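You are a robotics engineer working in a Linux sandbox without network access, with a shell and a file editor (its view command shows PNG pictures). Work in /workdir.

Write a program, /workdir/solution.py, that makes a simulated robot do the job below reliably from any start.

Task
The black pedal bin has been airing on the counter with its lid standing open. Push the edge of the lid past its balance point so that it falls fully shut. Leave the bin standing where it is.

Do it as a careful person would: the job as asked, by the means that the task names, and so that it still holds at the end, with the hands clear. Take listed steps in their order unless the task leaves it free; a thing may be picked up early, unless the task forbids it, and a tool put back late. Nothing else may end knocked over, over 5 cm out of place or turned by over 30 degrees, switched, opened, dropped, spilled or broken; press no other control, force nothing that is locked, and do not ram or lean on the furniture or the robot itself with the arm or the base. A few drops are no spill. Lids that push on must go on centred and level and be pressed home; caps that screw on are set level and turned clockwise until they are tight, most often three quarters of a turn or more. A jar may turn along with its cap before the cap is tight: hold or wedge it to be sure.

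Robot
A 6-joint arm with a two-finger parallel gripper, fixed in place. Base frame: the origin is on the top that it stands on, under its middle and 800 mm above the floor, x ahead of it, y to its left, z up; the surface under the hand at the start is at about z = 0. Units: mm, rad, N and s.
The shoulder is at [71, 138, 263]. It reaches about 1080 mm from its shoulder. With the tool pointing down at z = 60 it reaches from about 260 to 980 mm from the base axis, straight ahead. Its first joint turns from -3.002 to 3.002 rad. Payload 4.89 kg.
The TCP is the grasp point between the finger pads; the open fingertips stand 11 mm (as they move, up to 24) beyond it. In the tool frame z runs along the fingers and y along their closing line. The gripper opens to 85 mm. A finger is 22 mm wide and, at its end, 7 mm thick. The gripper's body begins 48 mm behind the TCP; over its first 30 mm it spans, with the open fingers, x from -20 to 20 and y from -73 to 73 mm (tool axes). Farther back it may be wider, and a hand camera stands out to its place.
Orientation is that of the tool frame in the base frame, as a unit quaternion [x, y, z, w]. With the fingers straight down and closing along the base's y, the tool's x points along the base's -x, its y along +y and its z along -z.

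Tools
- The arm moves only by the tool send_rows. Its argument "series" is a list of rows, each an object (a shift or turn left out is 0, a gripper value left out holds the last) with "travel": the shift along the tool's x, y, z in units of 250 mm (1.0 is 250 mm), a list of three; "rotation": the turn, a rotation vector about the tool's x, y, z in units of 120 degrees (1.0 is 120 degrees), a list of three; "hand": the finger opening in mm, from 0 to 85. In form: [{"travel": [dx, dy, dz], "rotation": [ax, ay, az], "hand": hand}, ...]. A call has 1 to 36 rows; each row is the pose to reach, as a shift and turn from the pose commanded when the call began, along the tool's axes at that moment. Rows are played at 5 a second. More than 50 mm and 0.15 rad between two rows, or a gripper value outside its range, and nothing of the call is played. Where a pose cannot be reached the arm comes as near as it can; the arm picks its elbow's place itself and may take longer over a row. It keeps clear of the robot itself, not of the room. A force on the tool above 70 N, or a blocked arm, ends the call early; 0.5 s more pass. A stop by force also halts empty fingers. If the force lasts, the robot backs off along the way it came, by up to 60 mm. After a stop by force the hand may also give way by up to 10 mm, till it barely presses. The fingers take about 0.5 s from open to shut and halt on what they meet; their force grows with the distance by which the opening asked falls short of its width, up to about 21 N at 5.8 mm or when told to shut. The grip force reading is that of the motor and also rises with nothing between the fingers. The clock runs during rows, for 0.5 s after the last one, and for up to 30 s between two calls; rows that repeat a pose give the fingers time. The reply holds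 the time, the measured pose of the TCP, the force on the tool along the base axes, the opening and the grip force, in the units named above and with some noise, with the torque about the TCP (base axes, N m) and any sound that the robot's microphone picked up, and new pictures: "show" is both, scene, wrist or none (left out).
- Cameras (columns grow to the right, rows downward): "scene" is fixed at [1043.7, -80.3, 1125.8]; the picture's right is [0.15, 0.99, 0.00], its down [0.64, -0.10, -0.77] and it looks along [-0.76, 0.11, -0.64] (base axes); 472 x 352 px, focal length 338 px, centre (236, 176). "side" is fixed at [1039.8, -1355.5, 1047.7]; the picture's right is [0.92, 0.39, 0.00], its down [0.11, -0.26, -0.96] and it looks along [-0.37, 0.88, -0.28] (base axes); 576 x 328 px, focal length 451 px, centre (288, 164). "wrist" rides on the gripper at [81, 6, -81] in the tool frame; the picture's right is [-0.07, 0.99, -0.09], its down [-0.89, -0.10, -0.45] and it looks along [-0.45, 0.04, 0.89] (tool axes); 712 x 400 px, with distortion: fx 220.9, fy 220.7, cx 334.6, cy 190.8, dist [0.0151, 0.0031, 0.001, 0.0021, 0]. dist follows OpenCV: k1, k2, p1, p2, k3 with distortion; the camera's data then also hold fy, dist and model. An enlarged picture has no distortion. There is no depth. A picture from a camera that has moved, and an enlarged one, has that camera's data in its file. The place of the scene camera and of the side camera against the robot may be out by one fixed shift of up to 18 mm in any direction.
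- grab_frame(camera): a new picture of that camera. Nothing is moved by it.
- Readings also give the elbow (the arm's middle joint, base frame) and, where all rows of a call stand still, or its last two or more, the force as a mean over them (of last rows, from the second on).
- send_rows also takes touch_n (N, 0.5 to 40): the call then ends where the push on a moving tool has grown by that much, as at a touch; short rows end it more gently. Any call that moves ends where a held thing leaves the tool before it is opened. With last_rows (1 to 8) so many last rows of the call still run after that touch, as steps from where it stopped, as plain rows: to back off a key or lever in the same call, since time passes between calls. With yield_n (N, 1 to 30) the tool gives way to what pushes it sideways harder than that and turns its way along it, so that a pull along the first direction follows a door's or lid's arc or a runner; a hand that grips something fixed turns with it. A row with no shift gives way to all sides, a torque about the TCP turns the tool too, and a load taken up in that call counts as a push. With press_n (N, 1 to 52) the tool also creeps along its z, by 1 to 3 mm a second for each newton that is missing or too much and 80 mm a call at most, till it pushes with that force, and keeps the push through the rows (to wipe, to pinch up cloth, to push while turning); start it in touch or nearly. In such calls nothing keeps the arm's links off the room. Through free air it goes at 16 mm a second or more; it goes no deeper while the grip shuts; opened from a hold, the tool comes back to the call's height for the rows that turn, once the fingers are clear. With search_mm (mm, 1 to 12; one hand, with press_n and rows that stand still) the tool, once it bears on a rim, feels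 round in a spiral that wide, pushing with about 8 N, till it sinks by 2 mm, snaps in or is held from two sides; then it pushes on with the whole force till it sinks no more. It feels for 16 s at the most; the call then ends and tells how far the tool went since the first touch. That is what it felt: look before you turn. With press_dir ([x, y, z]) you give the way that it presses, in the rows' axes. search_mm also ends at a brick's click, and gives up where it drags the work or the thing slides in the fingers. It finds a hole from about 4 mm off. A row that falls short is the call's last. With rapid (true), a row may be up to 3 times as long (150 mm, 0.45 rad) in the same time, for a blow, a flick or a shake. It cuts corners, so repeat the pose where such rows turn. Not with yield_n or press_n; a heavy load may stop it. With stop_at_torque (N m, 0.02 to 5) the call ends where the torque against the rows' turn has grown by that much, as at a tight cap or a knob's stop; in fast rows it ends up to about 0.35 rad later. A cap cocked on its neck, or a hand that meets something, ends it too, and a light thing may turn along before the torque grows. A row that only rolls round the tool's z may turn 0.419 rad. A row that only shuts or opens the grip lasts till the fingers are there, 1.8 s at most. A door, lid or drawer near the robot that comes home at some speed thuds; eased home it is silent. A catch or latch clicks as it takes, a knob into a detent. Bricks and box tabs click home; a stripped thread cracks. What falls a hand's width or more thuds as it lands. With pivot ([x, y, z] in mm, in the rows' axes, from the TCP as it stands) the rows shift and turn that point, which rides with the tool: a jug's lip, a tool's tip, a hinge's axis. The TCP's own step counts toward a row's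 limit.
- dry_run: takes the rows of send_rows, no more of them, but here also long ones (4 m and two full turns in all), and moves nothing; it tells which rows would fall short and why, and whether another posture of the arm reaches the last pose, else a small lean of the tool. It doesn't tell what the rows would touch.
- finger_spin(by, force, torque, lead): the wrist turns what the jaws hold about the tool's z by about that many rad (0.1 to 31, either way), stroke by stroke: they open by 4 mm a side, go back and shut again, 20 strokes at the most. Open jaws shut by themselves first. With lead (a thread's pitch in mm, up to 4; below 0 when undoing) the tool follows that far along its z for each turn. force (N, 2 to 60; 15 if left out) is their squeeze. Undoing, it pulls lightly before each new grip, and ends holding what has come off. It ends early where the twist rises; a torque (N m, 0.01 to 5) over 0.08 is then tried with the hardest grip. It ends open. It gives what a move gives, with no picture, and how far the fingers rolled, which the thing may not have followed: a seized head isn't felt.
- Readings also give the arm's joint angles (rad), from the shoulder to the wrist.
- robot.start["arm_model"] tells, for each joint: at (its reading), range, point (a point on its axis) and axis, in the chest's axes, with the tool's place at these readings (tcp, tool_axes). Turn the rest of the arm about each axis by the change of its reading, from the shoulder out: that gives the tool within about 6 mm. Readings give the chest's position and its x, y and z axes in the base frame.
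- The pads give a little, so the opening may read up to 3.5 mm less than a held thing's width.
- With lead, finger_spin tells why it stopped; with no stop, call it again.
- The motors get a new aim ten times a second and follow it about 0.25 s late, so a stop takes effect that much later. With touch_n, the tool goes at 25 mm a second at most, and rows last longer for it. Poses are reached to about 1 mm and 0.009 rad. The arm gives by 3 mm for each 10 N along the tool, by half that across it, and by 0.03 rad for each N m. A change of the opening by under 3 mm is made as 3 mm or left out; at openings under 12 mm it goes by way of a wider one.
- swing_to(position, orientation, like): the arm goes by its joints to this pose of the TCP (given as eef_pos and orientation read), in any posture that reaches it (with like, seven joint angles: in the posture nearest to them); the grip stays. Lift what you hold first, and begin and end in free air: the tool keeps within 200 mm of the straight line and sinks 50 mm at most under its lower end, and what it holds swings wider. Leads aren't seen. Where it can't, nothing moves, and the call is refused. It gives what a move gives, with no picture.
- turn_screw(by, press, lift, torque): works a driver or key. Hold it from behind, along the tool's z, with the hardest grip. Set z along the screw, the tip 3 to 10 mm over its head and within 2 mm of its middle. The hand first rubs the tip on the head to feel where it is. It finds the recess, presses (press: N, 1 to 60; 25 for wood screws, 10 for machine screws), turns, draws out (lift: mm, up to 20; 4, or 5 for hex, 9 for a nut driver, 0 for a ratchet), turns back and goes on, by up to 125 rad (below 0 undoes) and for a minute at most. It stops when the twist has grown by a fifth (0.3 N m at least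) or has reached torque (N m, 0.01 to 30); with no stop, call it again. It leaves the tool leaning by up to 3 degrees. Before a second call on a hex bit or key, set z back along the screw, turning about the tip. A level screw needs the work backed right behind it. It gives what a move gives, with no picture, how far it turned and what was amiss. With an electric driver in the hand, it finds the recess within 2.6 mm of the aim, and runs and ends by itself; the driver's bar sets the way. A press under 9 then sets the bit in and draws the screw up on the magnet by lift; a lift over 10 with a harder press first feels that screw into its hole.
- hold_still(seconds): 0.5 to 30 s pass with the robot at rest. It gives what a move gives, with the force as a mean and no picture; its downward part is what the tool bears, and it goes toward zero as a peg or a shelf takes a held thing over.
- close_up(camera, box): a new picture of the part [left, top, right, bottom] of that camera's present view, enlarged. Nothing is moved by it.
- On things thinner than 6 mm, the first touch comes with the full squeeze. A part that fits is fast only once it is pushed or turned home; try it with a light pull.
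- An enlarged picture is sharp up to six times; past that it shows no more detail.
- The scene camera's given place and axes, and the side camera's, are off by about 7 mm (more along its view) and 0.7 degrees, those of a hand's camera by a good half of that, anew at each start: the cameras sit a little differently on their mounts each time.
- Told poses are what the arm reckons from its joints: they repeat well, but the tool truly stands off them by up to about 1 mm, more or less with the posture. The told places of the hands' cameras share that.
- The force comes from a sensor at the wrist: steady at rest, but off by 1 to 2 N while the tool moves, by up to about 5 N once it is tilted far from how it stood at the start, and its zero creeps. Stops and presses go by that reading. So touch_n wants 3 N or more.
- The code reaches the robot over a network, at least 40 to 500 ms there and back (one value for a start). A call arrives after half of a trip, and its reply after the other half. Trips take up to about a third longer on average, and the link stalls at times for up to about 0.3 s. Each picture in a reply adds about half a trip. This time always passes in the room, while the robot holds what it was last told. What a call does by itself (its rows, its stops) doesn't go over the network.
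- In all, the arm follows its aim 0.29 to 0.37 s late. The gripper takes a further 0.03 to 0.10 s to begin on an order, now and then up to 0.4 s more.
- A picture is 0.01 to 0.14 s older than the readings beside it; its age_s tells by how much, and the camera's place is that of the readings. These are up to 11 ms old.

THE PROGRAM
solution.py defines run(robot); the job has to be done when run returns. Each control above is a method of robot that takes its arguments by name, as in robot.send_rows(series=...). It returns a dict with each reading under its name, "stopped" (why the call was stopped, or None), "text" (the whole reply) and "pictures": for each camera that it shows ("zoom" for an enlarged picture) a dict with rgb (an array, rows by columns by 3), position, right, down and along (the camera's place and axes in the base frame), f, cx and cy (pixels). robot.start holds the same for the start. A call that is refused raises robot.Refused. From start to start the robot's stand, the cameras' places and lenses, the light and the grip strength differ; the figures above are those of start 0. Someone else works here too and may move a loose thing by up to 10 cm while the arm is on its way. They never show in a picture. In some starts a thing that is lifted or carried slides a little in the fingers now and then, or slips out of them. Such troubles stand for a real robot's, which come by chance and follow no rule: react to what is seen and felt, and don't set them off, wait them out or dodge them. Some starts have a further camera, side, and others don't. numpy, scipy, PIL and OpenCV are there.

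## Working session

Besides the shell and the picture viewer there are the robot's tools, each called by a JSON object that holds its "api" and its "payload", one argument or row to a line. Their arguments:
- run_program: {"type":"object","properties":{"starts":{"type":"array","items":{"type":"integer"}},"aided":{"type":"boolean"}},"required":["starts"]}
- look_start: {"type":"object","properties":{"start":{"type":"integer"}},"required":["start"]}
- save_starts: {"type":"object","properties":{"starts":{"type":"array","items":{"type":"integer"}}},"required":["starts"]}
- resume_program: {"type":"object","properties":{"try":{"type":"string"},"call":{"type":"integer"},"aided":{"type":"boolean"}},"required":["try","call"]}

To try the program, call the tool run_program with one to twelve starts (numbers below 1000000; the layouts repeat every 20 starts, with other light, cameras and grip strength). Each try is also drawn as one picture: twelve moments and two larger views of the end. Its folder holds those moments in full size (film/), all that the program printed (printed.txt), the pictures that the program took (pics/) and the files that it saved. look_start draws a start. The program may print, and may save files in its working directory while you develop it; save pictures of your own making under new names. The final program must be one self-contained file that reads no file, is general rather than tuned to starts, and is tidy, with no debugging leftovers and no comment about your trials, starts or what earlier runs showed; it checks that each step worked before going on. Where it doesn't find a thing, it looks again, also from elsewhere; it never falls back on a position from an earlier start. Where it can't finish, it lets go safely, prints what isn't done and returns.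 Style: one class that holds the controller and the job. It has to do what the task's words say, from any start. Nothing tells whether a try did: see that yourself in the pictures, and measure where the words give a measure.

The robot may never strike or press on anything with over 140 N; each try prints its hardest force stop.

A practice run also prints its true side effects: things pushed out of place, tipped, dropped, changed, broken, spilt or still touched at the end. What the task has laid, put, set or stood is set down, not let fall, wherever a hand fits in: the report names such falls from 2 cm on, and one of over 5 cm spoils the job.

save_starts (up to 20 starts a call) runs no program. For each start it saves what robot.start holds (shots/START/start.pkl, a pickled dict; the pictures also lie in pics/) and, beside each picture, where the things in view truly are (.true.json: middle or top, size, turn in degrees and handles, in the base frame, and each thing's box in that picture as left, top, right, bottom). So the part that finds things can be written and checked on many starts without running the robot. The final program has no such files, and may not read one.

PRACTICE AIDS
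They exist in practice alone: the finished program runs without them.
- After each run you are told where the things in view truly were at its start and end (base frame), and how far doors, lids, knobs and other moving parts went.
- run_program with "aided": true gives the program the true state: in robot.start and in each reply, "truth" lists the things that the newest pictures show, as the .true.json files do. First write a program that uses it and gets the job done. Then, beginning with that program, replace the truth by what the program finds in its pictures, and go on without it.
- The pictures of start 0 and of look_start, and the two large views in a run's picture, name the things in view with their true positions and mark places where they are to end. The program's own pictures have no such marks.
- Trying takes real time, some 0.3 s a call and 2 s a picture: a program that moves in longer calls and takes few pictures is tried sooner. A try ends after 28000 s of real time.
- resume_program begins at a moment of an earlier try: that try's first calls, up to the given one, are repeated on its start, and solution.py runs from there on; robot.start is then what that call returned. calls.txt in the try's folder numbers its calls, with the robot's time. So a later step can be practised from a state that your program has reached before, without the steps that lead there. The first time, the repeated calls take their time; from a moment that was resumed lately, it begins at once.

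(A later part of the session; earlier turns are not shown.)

View /workdir/dev/a.png

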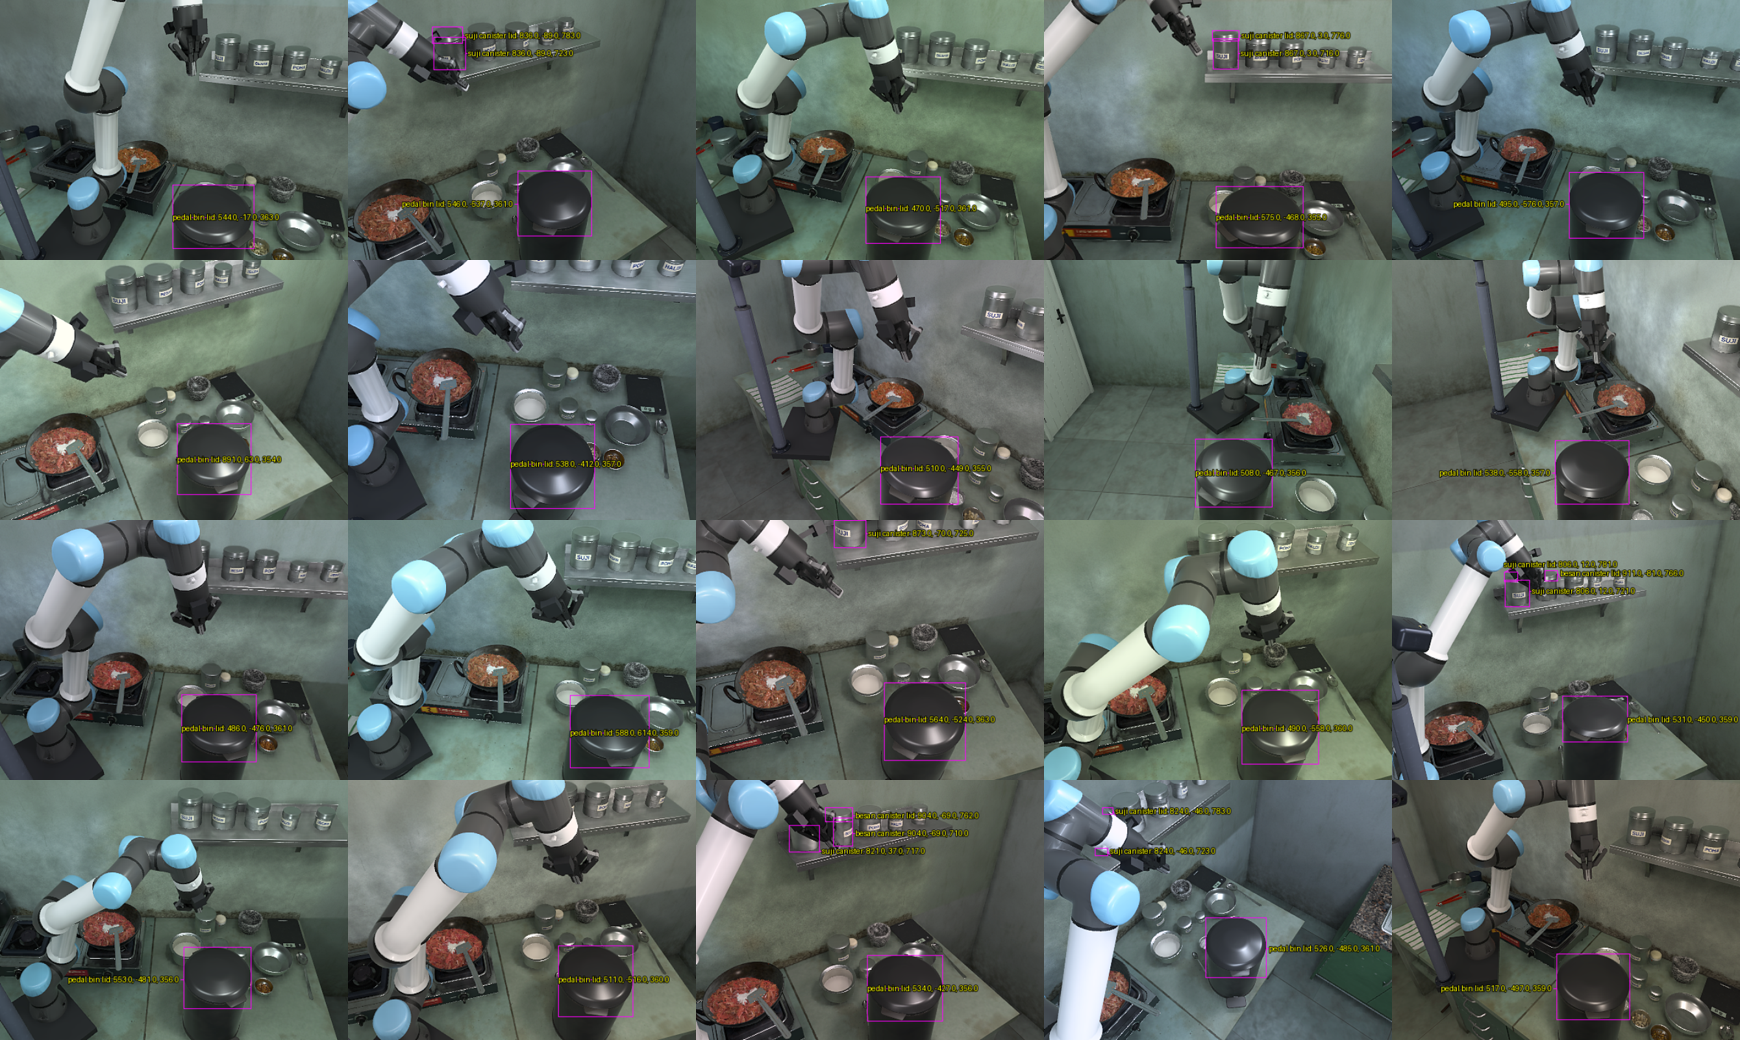

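View /workdir/runs/013_start7552/film.png

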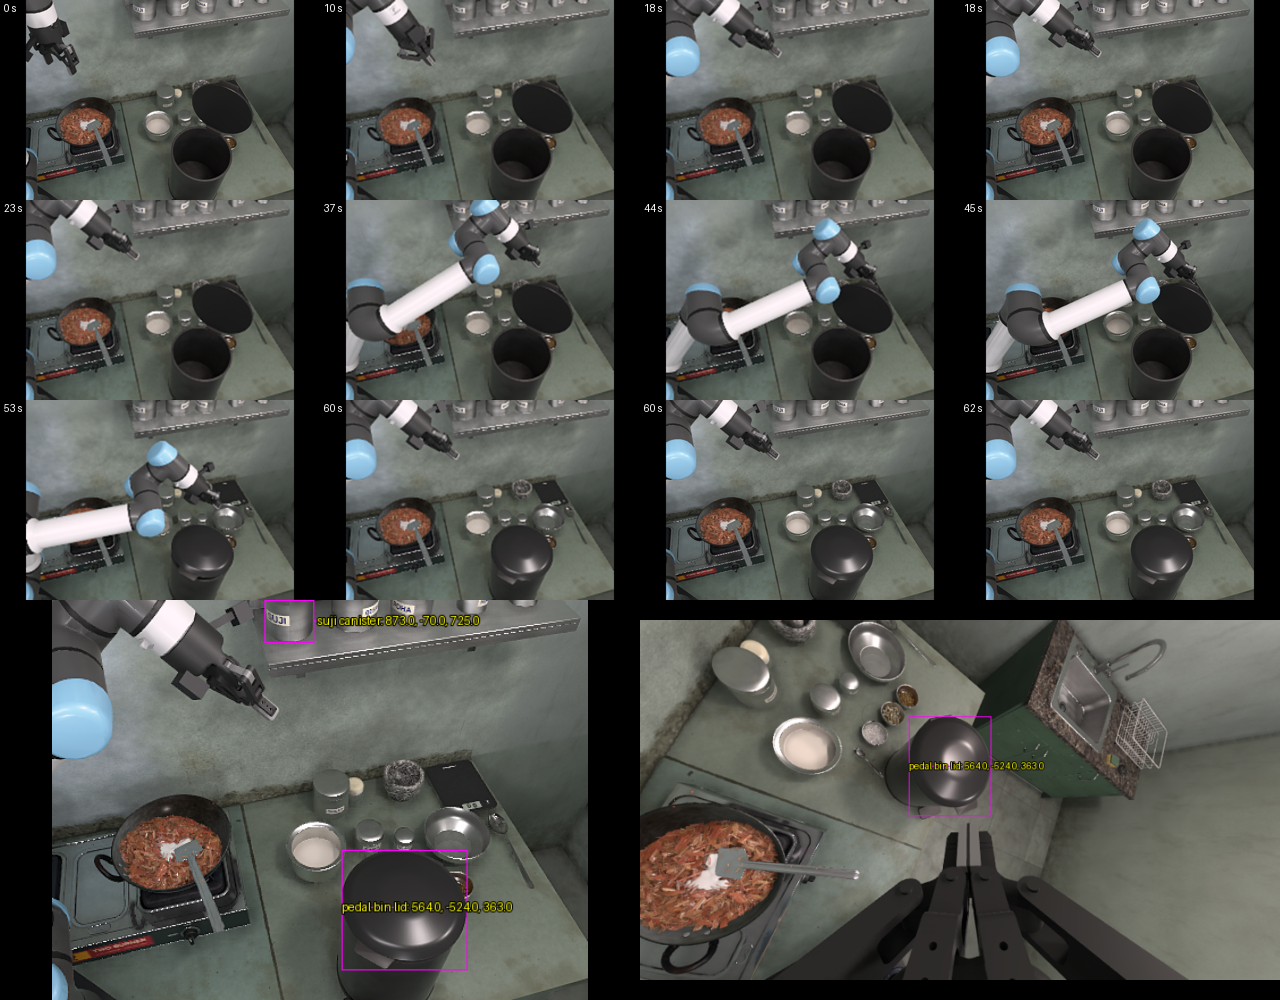

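{"api": "run_program", "payload": {
  "starts": [412340,98760,653281,771103,230912,845633,119958,560419,304725,927611,68134,480287]
}}

```text
start 412340: the program ran to its end; ended at 42 s after 19 calls; force stops 0; side effects: none; picture: runs/014_start412340/film.png
truly, at the start (base frame, mm): pedal bin lid middle [426.0, 74.0, 474.0], turned to 94.0 degrees (shut 0.0, open 94.0); steel spatula middle [157.0, 243.0, 220.0], turned 97.0 degrees
truly, at the end (base frame, mm): pedal bin lid middle [544.0, -17.0, 363.0], turned to -0.0 degrees (shut 0.0, open 94.0)
truly, parts that move: pedal bin lid turns from 0 (shut) to 94 (open) degrees: 94 at the start, -0 to 94 on the way, -0 at the end
Done: the lid has fallen shut and the hand is clear.

start 98760: the program ran to its end; ended at 37 s after 19 calls; force stops 0; side effects: none; picture: runs/014_start98760/film.png
truly, at the start (base frame, mm): pedal bin lid middle [426.0, 74.0, 474.0], turned to 94.0 degrees (shut 0.0, open 94.0); steel spatula middle [157.0, 243.0, 220.0], turned 97.0 degrees
truly, at the end (base frame, mm): pedal bin lid middle [544.0, -17.0, 363.0], turned to -0.0 degrees (shut 0.0, open 94.0)
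truly, parts that move: pedal bin lid turns from 0 (shut) to 94 (open) degrees: 94 at the start, -0 to 94 on the way, -0 at the end
Done: the lid has fallen shut and the hand is clear.

start 653281: the program ran to its end; ended at 54 s after 19 calls; force stops 0; side effects: none; picture: runs/014_start653281/film.png
truly, at the start (base frame, mm): pedal bin lid middle [694.0, -553.0, 472.0], turned to 94.0 degrees (shut 0.0, open 94.0)
truly, at the end (base frame, mm): pedal bin lid middle [546.0, -537.0, 361.0], turned to -0.0 degrees (shut 0.0, open 94.0); suji canister lid middle [836.0, -89.0, 783.0], turned -101.0 degrees; suji canister middle [836.0, -89.0, 723.0], turned -101.0 degrees
truly, parts that move: pedal bin lid turns from 0 (shut) to 94 (open) degrees: 94 at the start, -0 to 94 on the way, -0 at the end
Done: the lid has fallen shut and the hand is clear.

start 771103: the program ran to its end; ended at 58 s after 19 calls; force stops 0; side effects: none; picture: runs/014_start771103/film.png
truly, at the start (base frame, mm): pedal bin lid middle [719.0, -484.0, 466.0], turned to 91.7 degrees (shut 0.0, open 94.0)
truly, at the end (base frame, mm): pedal bin lid middle [575.0, -468.0, 355.0], turned to -0.0 degrees (shut 0.0, open 94.0); suji canister lid middle [867.0, 3.0, 776.0], turned -59.0 degrees; suji canister middle [867.0, 3.0, 716.0], turned -59.0 degrees
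truly, parts that move: pedal bin lid turns from 0 (shut) to 94 (open) degrees: 91.7 at the start, -0 to 91.7 on the way, -0 at the end
Done: the lid has fallen shut and the hand is clear.

start 230912: the program ran to its end; ended at 62 s after 20 calls; force stops 0; side effects: none; picture: runs/014_start230912/film.png
truly, at the start (base frame, mm): pedal bin lid middle [713.0, -528.0, 473.0], turned to 94.0 degrees (shut 0.0, open 94.0)
truly, at the end (base frame, mm): pedal bin lid middle [564.0, -524.0, 363.0], turned to -0.0 degrees (shut 0.0, open 94.0); suji canister lid middle [873.0, -70.0, 785.0], turned -90.0 degrees; suji canister middle [873.0, -70.0, 725.0], turned -90.0 degrees
truly, parts that move: pedal bin lid turns from 0 (shut) to 94 (open) degrees: 94 at the start, -0 to 94 on the way, -0 at the end
Done: the lid has fallen shut and the hand is clear.

start 845633: the program ran to its end; ended at 51 s after 19 calls; force stops 0; side effects: none; picture: runs/014_start845633/film.png
truly, at the start (base frame, mm): pedal bin lid middle [608.0, -467.0, 471.0], turned to 94.0 degrees (shut 0.0, open 94.0)
truly, at the end (base frame, mm): pedal bin lid middle [490.0, -558.0, 360.0], turned to -0.0 degrees (shut 0.0, open 94.0)
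truly, parts that move: pedal bin lid turns from 0 (shut) to 94 (open) degrees: 94 at the start, -0 to 94 on the way, -0 at the end
Done: the lid has fallen shut and the hand is clear.

start 119958: the program ran to its end; ended at 53 s after 19 calls; force stops 0; side effects: none; picture: runs/014_start119958/film.png
truly, at the start (base frame, mm): pedal bin lid middle [663.0, -491.0, 473.0], turned to 88.8 degrees (shut 0.0, open 94.0)
truly, at the end (base frame, mm): pedal bin lid middle [526.0, -485.0, 361.0], turned to -0.0 degrees (shut 0.0, open 94.0); suji canister lid middle [824.0, -46.0, 783.0], turned -101.0 degrees; suji canister middle [824.0, -46.0, 723.0], turned -101.0 degrees
truly, parts that move: pedal bin lid turns from 0 (shut) to 94 (open) degrees: 88.8 at the start, -0 to 88.8 on the way, -0 at the end
Done: the lid has fallen shut and the hand is clear.

start 560419: the program ran to its end; ended at 39 s after 19 calls; force stops 0; side effects: none; picture: runs/014_start560419/film.png
truly, at the start (base frame, mm): pedal bin lid middle [536.0, -359.0, 471.0], turned to 89.7 degrees (shut 0.0, open 94.0)
truly, at the end (base frame, mm): pedal bin lid middle [517.0, -497.0, 359.0], turned to -0.0 degrees (shut 0.0, open 94.0); suji canister middle [817.0, -50.0, 721.0], turned -30.0 degrees
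truly, parts that move: pedal bin lid turns from 0 (shut) to 94 (open) degrees: 89.7 at the start, -0 to 89.7 on the way, -0 at the end
Done: the lid has fallen shut and the hand is clear.

start 304725: the program ran to its end; ended at 47 s after 19 calls; force stops 0; side effects: none; picture: runs/014_start304725/film.png
truly, at the start (base frame, mm): pedal bin lid middle [909.0, 195.0, 466.0], turned to 87.1 degrees (shut 0.0, open 94.0)
truly, at the end (base frame, mm): pedal bin lid middle [891.0, 63.0, 354.0], turned to -0.0 degrees (shut 0.0, open 94.0)
truly, parts that move: pedal bin lid turns from 0 (shut) to 94 (open) degrees: 87.1 at the start, -0 to 87.1 on the way, -0 at the end
Done: the lid has fallen shut and the hand is clear.

start 927611: the program ran to its end; ended at 39 s after 18 calls; force stops 0; side effects: none; picture: runs/014_start927611/film.png
truly, at the start (base frame, mm): pedal bin lid middle [465.0, 698.0, 470.0], turned to 94.0 degrees (shut 0.0, open 94.0)
truly, at the end (base frame, mm): pedal bin lid middle [588.0, 614.0, 359.0], turned to -0.0 degrees (shut 0.0, open 94.0)
truly, parts that move: pedal bin lid turns from 0 (shut) to 94 (open) degrees: 94 at the start, -0 to 94 on the way, -0 at the end
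Done: the lid has fallen shut and the hand is clear.

start 68134: the program ran to its end; ended at 58 s after 20 calls; force stops 0; side effects: none; picture: runs/014_start68134/film.png
truly, at the start (base frame, mm): pedal bin lid middle [663.0, -468.0, 471.0], turned to 86.9 degrees (shut 0.0, open 94.0)
truly, at the end (base frame, mm): pedal bin lid middle [531.0, -450.0, 359.0], turned to -0.0 degrees (shut 0.0, open 94.0); suji canister lid middle [806.0, 12.0, 781.0], turned -53.0 degrees; suji canister middle [806.0, 12.0, 721.0], turned -53.0 degrees; besan canister lid middle [911.0, -81.0, 766.0], turned -85.0 degrees; besan canister middle [911.0, -81.0, 713.0], turned -85.0 degrees
truly, parts that move: pedal bin lid turns from 0 (shut) to 94 (open) degrees: 86.9 at the start, -0 to 86.9 on the way, -0 at the end
Done: the lid has fallen shut and the hand is clear.

start 480287: the program ran to its end; ended at 51 s after 19 calls; force stops 0; side effects: none; picture: runs/014_start480287/film.png
truly, at the start (base frame, mm): pedal bin lid middle [580.0, -318.0, 466.0], turned to 94.0 degrees (shut 0.0, open 94.0); steel spatula middle [385.0, 8.0, 212.0], turned 56.0 degrees; suji canister middle [810.0, 3.0, 717.0], turned -24.0 degrees; kadai pan middle [446.0, 169.0, 188.0], turned -45.0 degrees; suji canister lid middle [810.0, 3.0, 777.0], turned -24.0 degrees
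truly, at the end (base frame, mm): pedal bin lid middle [510.0, -449.0, 355.0], turned to -0.0 degrees (shut 0.0, open 94.0)
truly, parts that move: pedal bin lid turns from 0 (shut) to 94 (open) degrees: 94 at the start, -0 to 94 on the way, -0 at the end
Done: the lid has fallen shut and the hand is clear.
```

{"api": "run_program", "payload": {
  "starts": [15580,333342,702224,891006,254868,617749,140510,999995,386216,523437,76543,808080]
}}

```text
start 15580: the program ran to its end; ended at 37 s after 19 calls; force stops 0; side effects: none; picture: runs/015_start15580/film.png
truly, at the start (base frame, mm): pedal bin lid middle [426.0, 74.0, 474.0], turned to 94.0 degrees (shut 0.0, open 94.0); steel spatula middle [157.0, 243.0, 220.0], turned 97.0 degrees
truly, at the end (base frame, mm): pedal bin lid middle [544.0, -17.0, 363.0], turned to -0.0 degrees (shut 0.0, open 94.0)
truly, parts that move: pedal bin lid turns from 0 (shut) to 94 (open) degrees: 94 at the start, -0 to 94 on the way, -0 at the end
Done: the lid has fallen shut and the hand is clear.

start 333342: the program ran to its end; ended at 44 s after 19 calls; force stops 0; side effects: none; picture: runs/015_start333342/film.png
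truly, at the start (base frame, mm): pedal bin lid middle [593.0, -432.0, 471.0], turned to 94.0 degrees (shut 0.0, open 94.0)
truly, at the end (base frame, mm): pedal bin lid middle [470.0, -517.0, 361.0], turned to -0.0 degrees (shut 0.0, open 94.0)
truly, parts that move: pedal bin lid turns from 0 (shut) to 94 (open) degrees: 94 at the start, -0 to 94 on the way, -0 at the end
Done: the lid has fallen shut and the hand is clear.

start 702224: the program ran to its end; ended at 47 s after 19 calls; force stops 0; side effects: none; picture: runs/015_start702224/film.png
truly, at the start (base frame, mm): pedal bin lid middle [606.0, -493.0, 469.0], turned to 89.2 degrees (shut 0.0, open 94.0)
truly, at the end (base frame, mm): pedal bin lid middle [495.0, -576.0, 357.0], turned to -0.0 degrees (shut 0.0, open 94.0)
truly, parts that move: pedal bin lid turns from 0 (shut) to 94 (open) degrees: 89.2 at the start, -0 to 89.2 on the way, -0 at the end
Done: the lid has fallen shut and the hand is clear.

start 891006: the program ran to its end; ended at 64 s after 20 calls; force stops 0; side effects: none; picture: runs/015_start891006/film.png
truly, at the start (base frame, mm): pedal bin lid middle [679.0, -365.0, 467.0], turned to 94.0 degrees (shut 0.0, open 94.0)
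truly, at the end (base frame, mm): pedal bin lid middle [537.0, -412.0, 357.0], turned to -0.0 degrees (shut 0.0, open 94.0)
truly, parts that move: pedal bin lid turns from 0 (shut) to 94 (open) degrees: 94 at the start, -0 to 94 on the way, -0 at the end
Done: the lid has fallen shut and the hand is clear.

start 254868: the program ran to its end; ended at 38 s after 18 calls; force stops 0; side effects: none; picture: runs/015_start254868/film.png
truly, at the start (base frame, mm): pedal bin lid middle [480.0, -332.0, 468.0], turned to 89.0 degrees (shut 0.0, open 94.0)
truly, at the end (base frame, mm): pedal bin lid middle [508.0, -467.0, 356.0], turned to -0.0 degrees (shut 0.0, open 94.0)
truly, parts that move: pedal bin lid turns from 0 (shut) to 94 (open) degrees: 89 at the start, -0 to 89 on the way, -0 at the end
Done: the lid has fallen shut and the hand is clear.

start 617749: the program ran to its end; ended at 47 s after 19 calls; force stops 0; side effects: none; picture: runs/015_start617749/film.png
truly, at the start (base frame, mm): pedal bin lid middle [549.0, -409.0, 467.0], turned to 94.0 degrees (shut 0.0, open 94.0)
truly, at the end (base frame, mm): pedal bin lid middle [538.0, -558.0, 357.0], turned to -0.0 degrees (shut 0.0, open 94.0)
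truly, parts that move: pedal bin lid turns from 0 (shut) to 94 (open) degrees: 94 at the start, -0 to 94 on the way, -0 at the end
Done: the lid has fallen shut and the hand is clear.

start 140510: the program ran to its end; ended at 44 s after 18 calls; force stops 0; side effects: none; picture: runs/015_start140510/film.png
truly, at the start (base frame, mm): pedal bin lid middle [549.0, -341.0, 472.0], turned to 94.0 degrees (shut 0.0, open 94.0)
truly, at the end (base frame, mm): pedal bin lid middle [486.0, -476.0, 361.0], turned to -0.0 degrees (shut 0.0, open 94.0)
truly, parts that move: pedal bin lid turns from 0 (shut) to 94 (open) degrees: 94 at the start, -0 to 94 on the way, -0 at the end
Done: the lid has fallen shut and the hand is clear.

start 999995: the program ran to its end; ended at 48 s after 19 calls; force stops 0; side effects: none; picture: runs/015_start999995/film.png
truly, at the start (base frame, mm): pedal bin lid middle [594.0, -338.0, 466.0], turned to 94.0 degrees (shut 0.0, open 94.0); steel spatula middle [418.0, -19.0, 213.0], turned 56.0 degrees; kadai pan middle [478.0, 142.0, 189.0], turned -45.0 degrees; suji canister middle [867.0, -18.0, 717.0], turned -63.0 degrees
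truly, at the end (base frame, mm): pedal bin lid middle [553.0, -481.0, 356.0], turned to -0.0 degrees (shut 0.0, open 94.0)
truly, parts that move: pedal bin lid turns from 0 (shut) to 94 (open) degrees: 94 at the start, -0 to 94 on the way, -0 at the end
Done: the lid has fallen shut and the hand is clear.

start 386216: the program ran to its end; ended at 50 s after 19 calls; force stops 0; side effects: none; picture: runs/015_start386216/film.png
truly, at the start (base frame, mm): pedal bin lid middle [643.0, -463.0, 472.0], turned to 90.6 degrees (shut 0.0, open 94.0)
truly, at the end (base frame, mm): pedal bin lid middle [511.0, -516.0, 360.0], turned to -0.0 degrees (shut 0.0, open 94.0)
truly, parts that move: pedal bin lid turns from 0 (shut) to 94 (open) degrees: 90.6 at the start, -0 to 90.6 on the way, -0 at the end
Done: the lid has fallen shut and the hand is clear.

start 523437: the program ran to its end; ended at 52 s after 19 calls; force stops 0; side effects: none; picture: runs/015_start523437/film.png
truly, at the start (base frame, mm): pedal bin lid middle [683.0, -438.0, 466.0], turned to 94.0 degrees (shut 0.0, open 94.0); suji canister lid middle [821.0, 37.0, 777.0], turned 1.0 degrees; suji canister middle [821.0, 37.0, 717.0], turned 1.0 degrees
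truly, at the end (base frame, mm): pedal bin lid middle [534.0, -427.0, 356.0], turned to -0.0 degrees (shut 0.0, open 94.0); suji canister lid middle [821.0, 37.0, 777.0], turned 1.0 degrees; suji canister middle [821.0, 37.0, 717.0], turned 1.0 degrees; besan canister lid middle [904.0, -69.0, 762.0], turned -13.0 degrees; besan canister middle [904.0, -69.0, 710.0], turned -13.0 degrees
truly, parts that move: pedal bin lid turns from 0 (shut) to 94 (open) degrees: 94 at the start, -0 to 94 on the way, -0 at the end
Done: the lid has fallen shut and the hand is clear.

start 76543: the program ran to its end; ended at 55 s after 20 calls; force stops 0; side effects: none; picture: runs/015_start76543/film.png
truly, at the start (base frame, mm): pedal bin lid middle [719.0, -484.0, 466.0], turned to 91.7 degrees (shut 0.0, open 94.0)
truly, at the end (base frame, mm): pedal bin lid middle [575.0, -468.0, 355.0], turned to -0.0 degrees (shut 0.0, open 94.0); suji canister lid middle [867.0, 3.0, 776.0], turned -59.0 degrees; suji canister middle [867.0, 3.0, 716.0], turned -59.0 degrees
truly, parts that move: pedal bin lid turns from 0 (shut) to 94 (open) degrees: 91.7 at the start, -0 to 91.7 on the way, -0 at the end
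Done: the lid has fallen shut and the hand is clear.

start 808080: the program ran to its end; ended at 40 s after 19 calls; force stops 0; side effects: none; picture: runs/015_start808080/film.png
truly, at the start (base frame, mm): pedal bin lid middle [426.0, 74.0, 474.0], turned to 94.0 degrees (shut 0.0, open 94.0); steel spatula middle [157.0, 243.0, 220.0], turned 97.0 degrees
truly, at the end (base frame, mm): pedal bin lid middle [544.0, -17.0, 363.0], turned to -0.0 degrees (shut 0.0, open 94.0)
truly, parts that move: pedal bin lid turns from 0 (shut) to 94 (open) degrees: 94 at the start, -0 to 94 on the way, -0 at the end
Done: the lid has fallen shut and the hand is clear.
```

```bash
cd /workdir && cmp solution.py dev/core.py && echo same; for d in runs/01[2345]_*; do ls $d/pics | grep -q side || echo "no side: $d"; done; sed -n '/^    def survey/,$p' solution.py
```

```text
same
    def survey(self, end_angle):
        """Measure the bin from close by, and from other spots if it is hidden or has moved."""
        self.rise()
        for ahead in (0.0, 40.0, 80.0):
            frame, expected = self.choose_frame(end_angle), self.bin
            spot = self.viewpoint(frame, ahead)
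            if spot is None:
                continue
            self.swing(spot, frame)
            if not self.measure():
                self.look_around()
            elif (any(view.camera == "wrist" for view in self.views)
                  and np.linalg.norm((self.bin - expected)[:2]) < IN_VIEW):
                return

    def tip_lid(self, end_angle):
        """Reach behind the lid's edge, push it over and back off; tell whether it was pushed."""
        frame = self.choose_frame(end_angle)
        over, behind, *arc = push_path(self.bin, frame, end_angle)
        home = self.viewpoint(frame)
        self.swing(home, frame)
        try:
            ready = all(self.follow([(tcp, frame)], touch_n=TOUCH_N) and self.bin_unchanged()
                        for tcp in (over, behind))
            if ready and self.follow([(tcp, frame) for tcp in arc], touch_n=TOUCH_N):
                self.state = self.robot.hold_still(seconds=1.0)
        finally:
            self.back_off()
        if not self.follow([(home, frame)]):
            raise RuntimeError("the hand could not be drawn back")
        return ready

    def back_off(self):
        """Draw the fingers out along their length and away from the lid's back."""
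        lift = self.travel_height - HOVER / 2 - self.tcp[2]
        if lift > 0.0:
            way = 0.2 * self.frame[:, 0] - self.frame[:, 2]
            self.slide([self.tcp + way * lift / way[2]])

    def shut_lid(self):
        pictures = self.robot.start["pictures"]
        if not self.measure([make_view(camera, pictures[camera], self.balls())
                             for camera in self.cameras()]):
            self.look_around()
        end_angle = PUSH_TO
        for _ in range(ATTEMPTS):
            self.survey(end_angle)
            pushed = self.tip_lid(end_angle)
            if pushed or not self.measure():    # a mere touch may have tipped it, too
                if self.lid_is_shut():
                    return
                end_angle = max(end_angle - PUSH_FURTHER, 2 * PUSH_FURTHER)
        raise RuntimeError("the lid did not fall")

    def run(self):
        try:
            self.shut_lid()
            print("Done: the lid has fallen shut and the hand is clear.")
        except (RuntimeError, self.robot.Refused) as reason:
            print(f"Not done: the bin's lid was not seen to be shut, as {reason}.")


def run(robot):
    BinCloser(robot).run()
```

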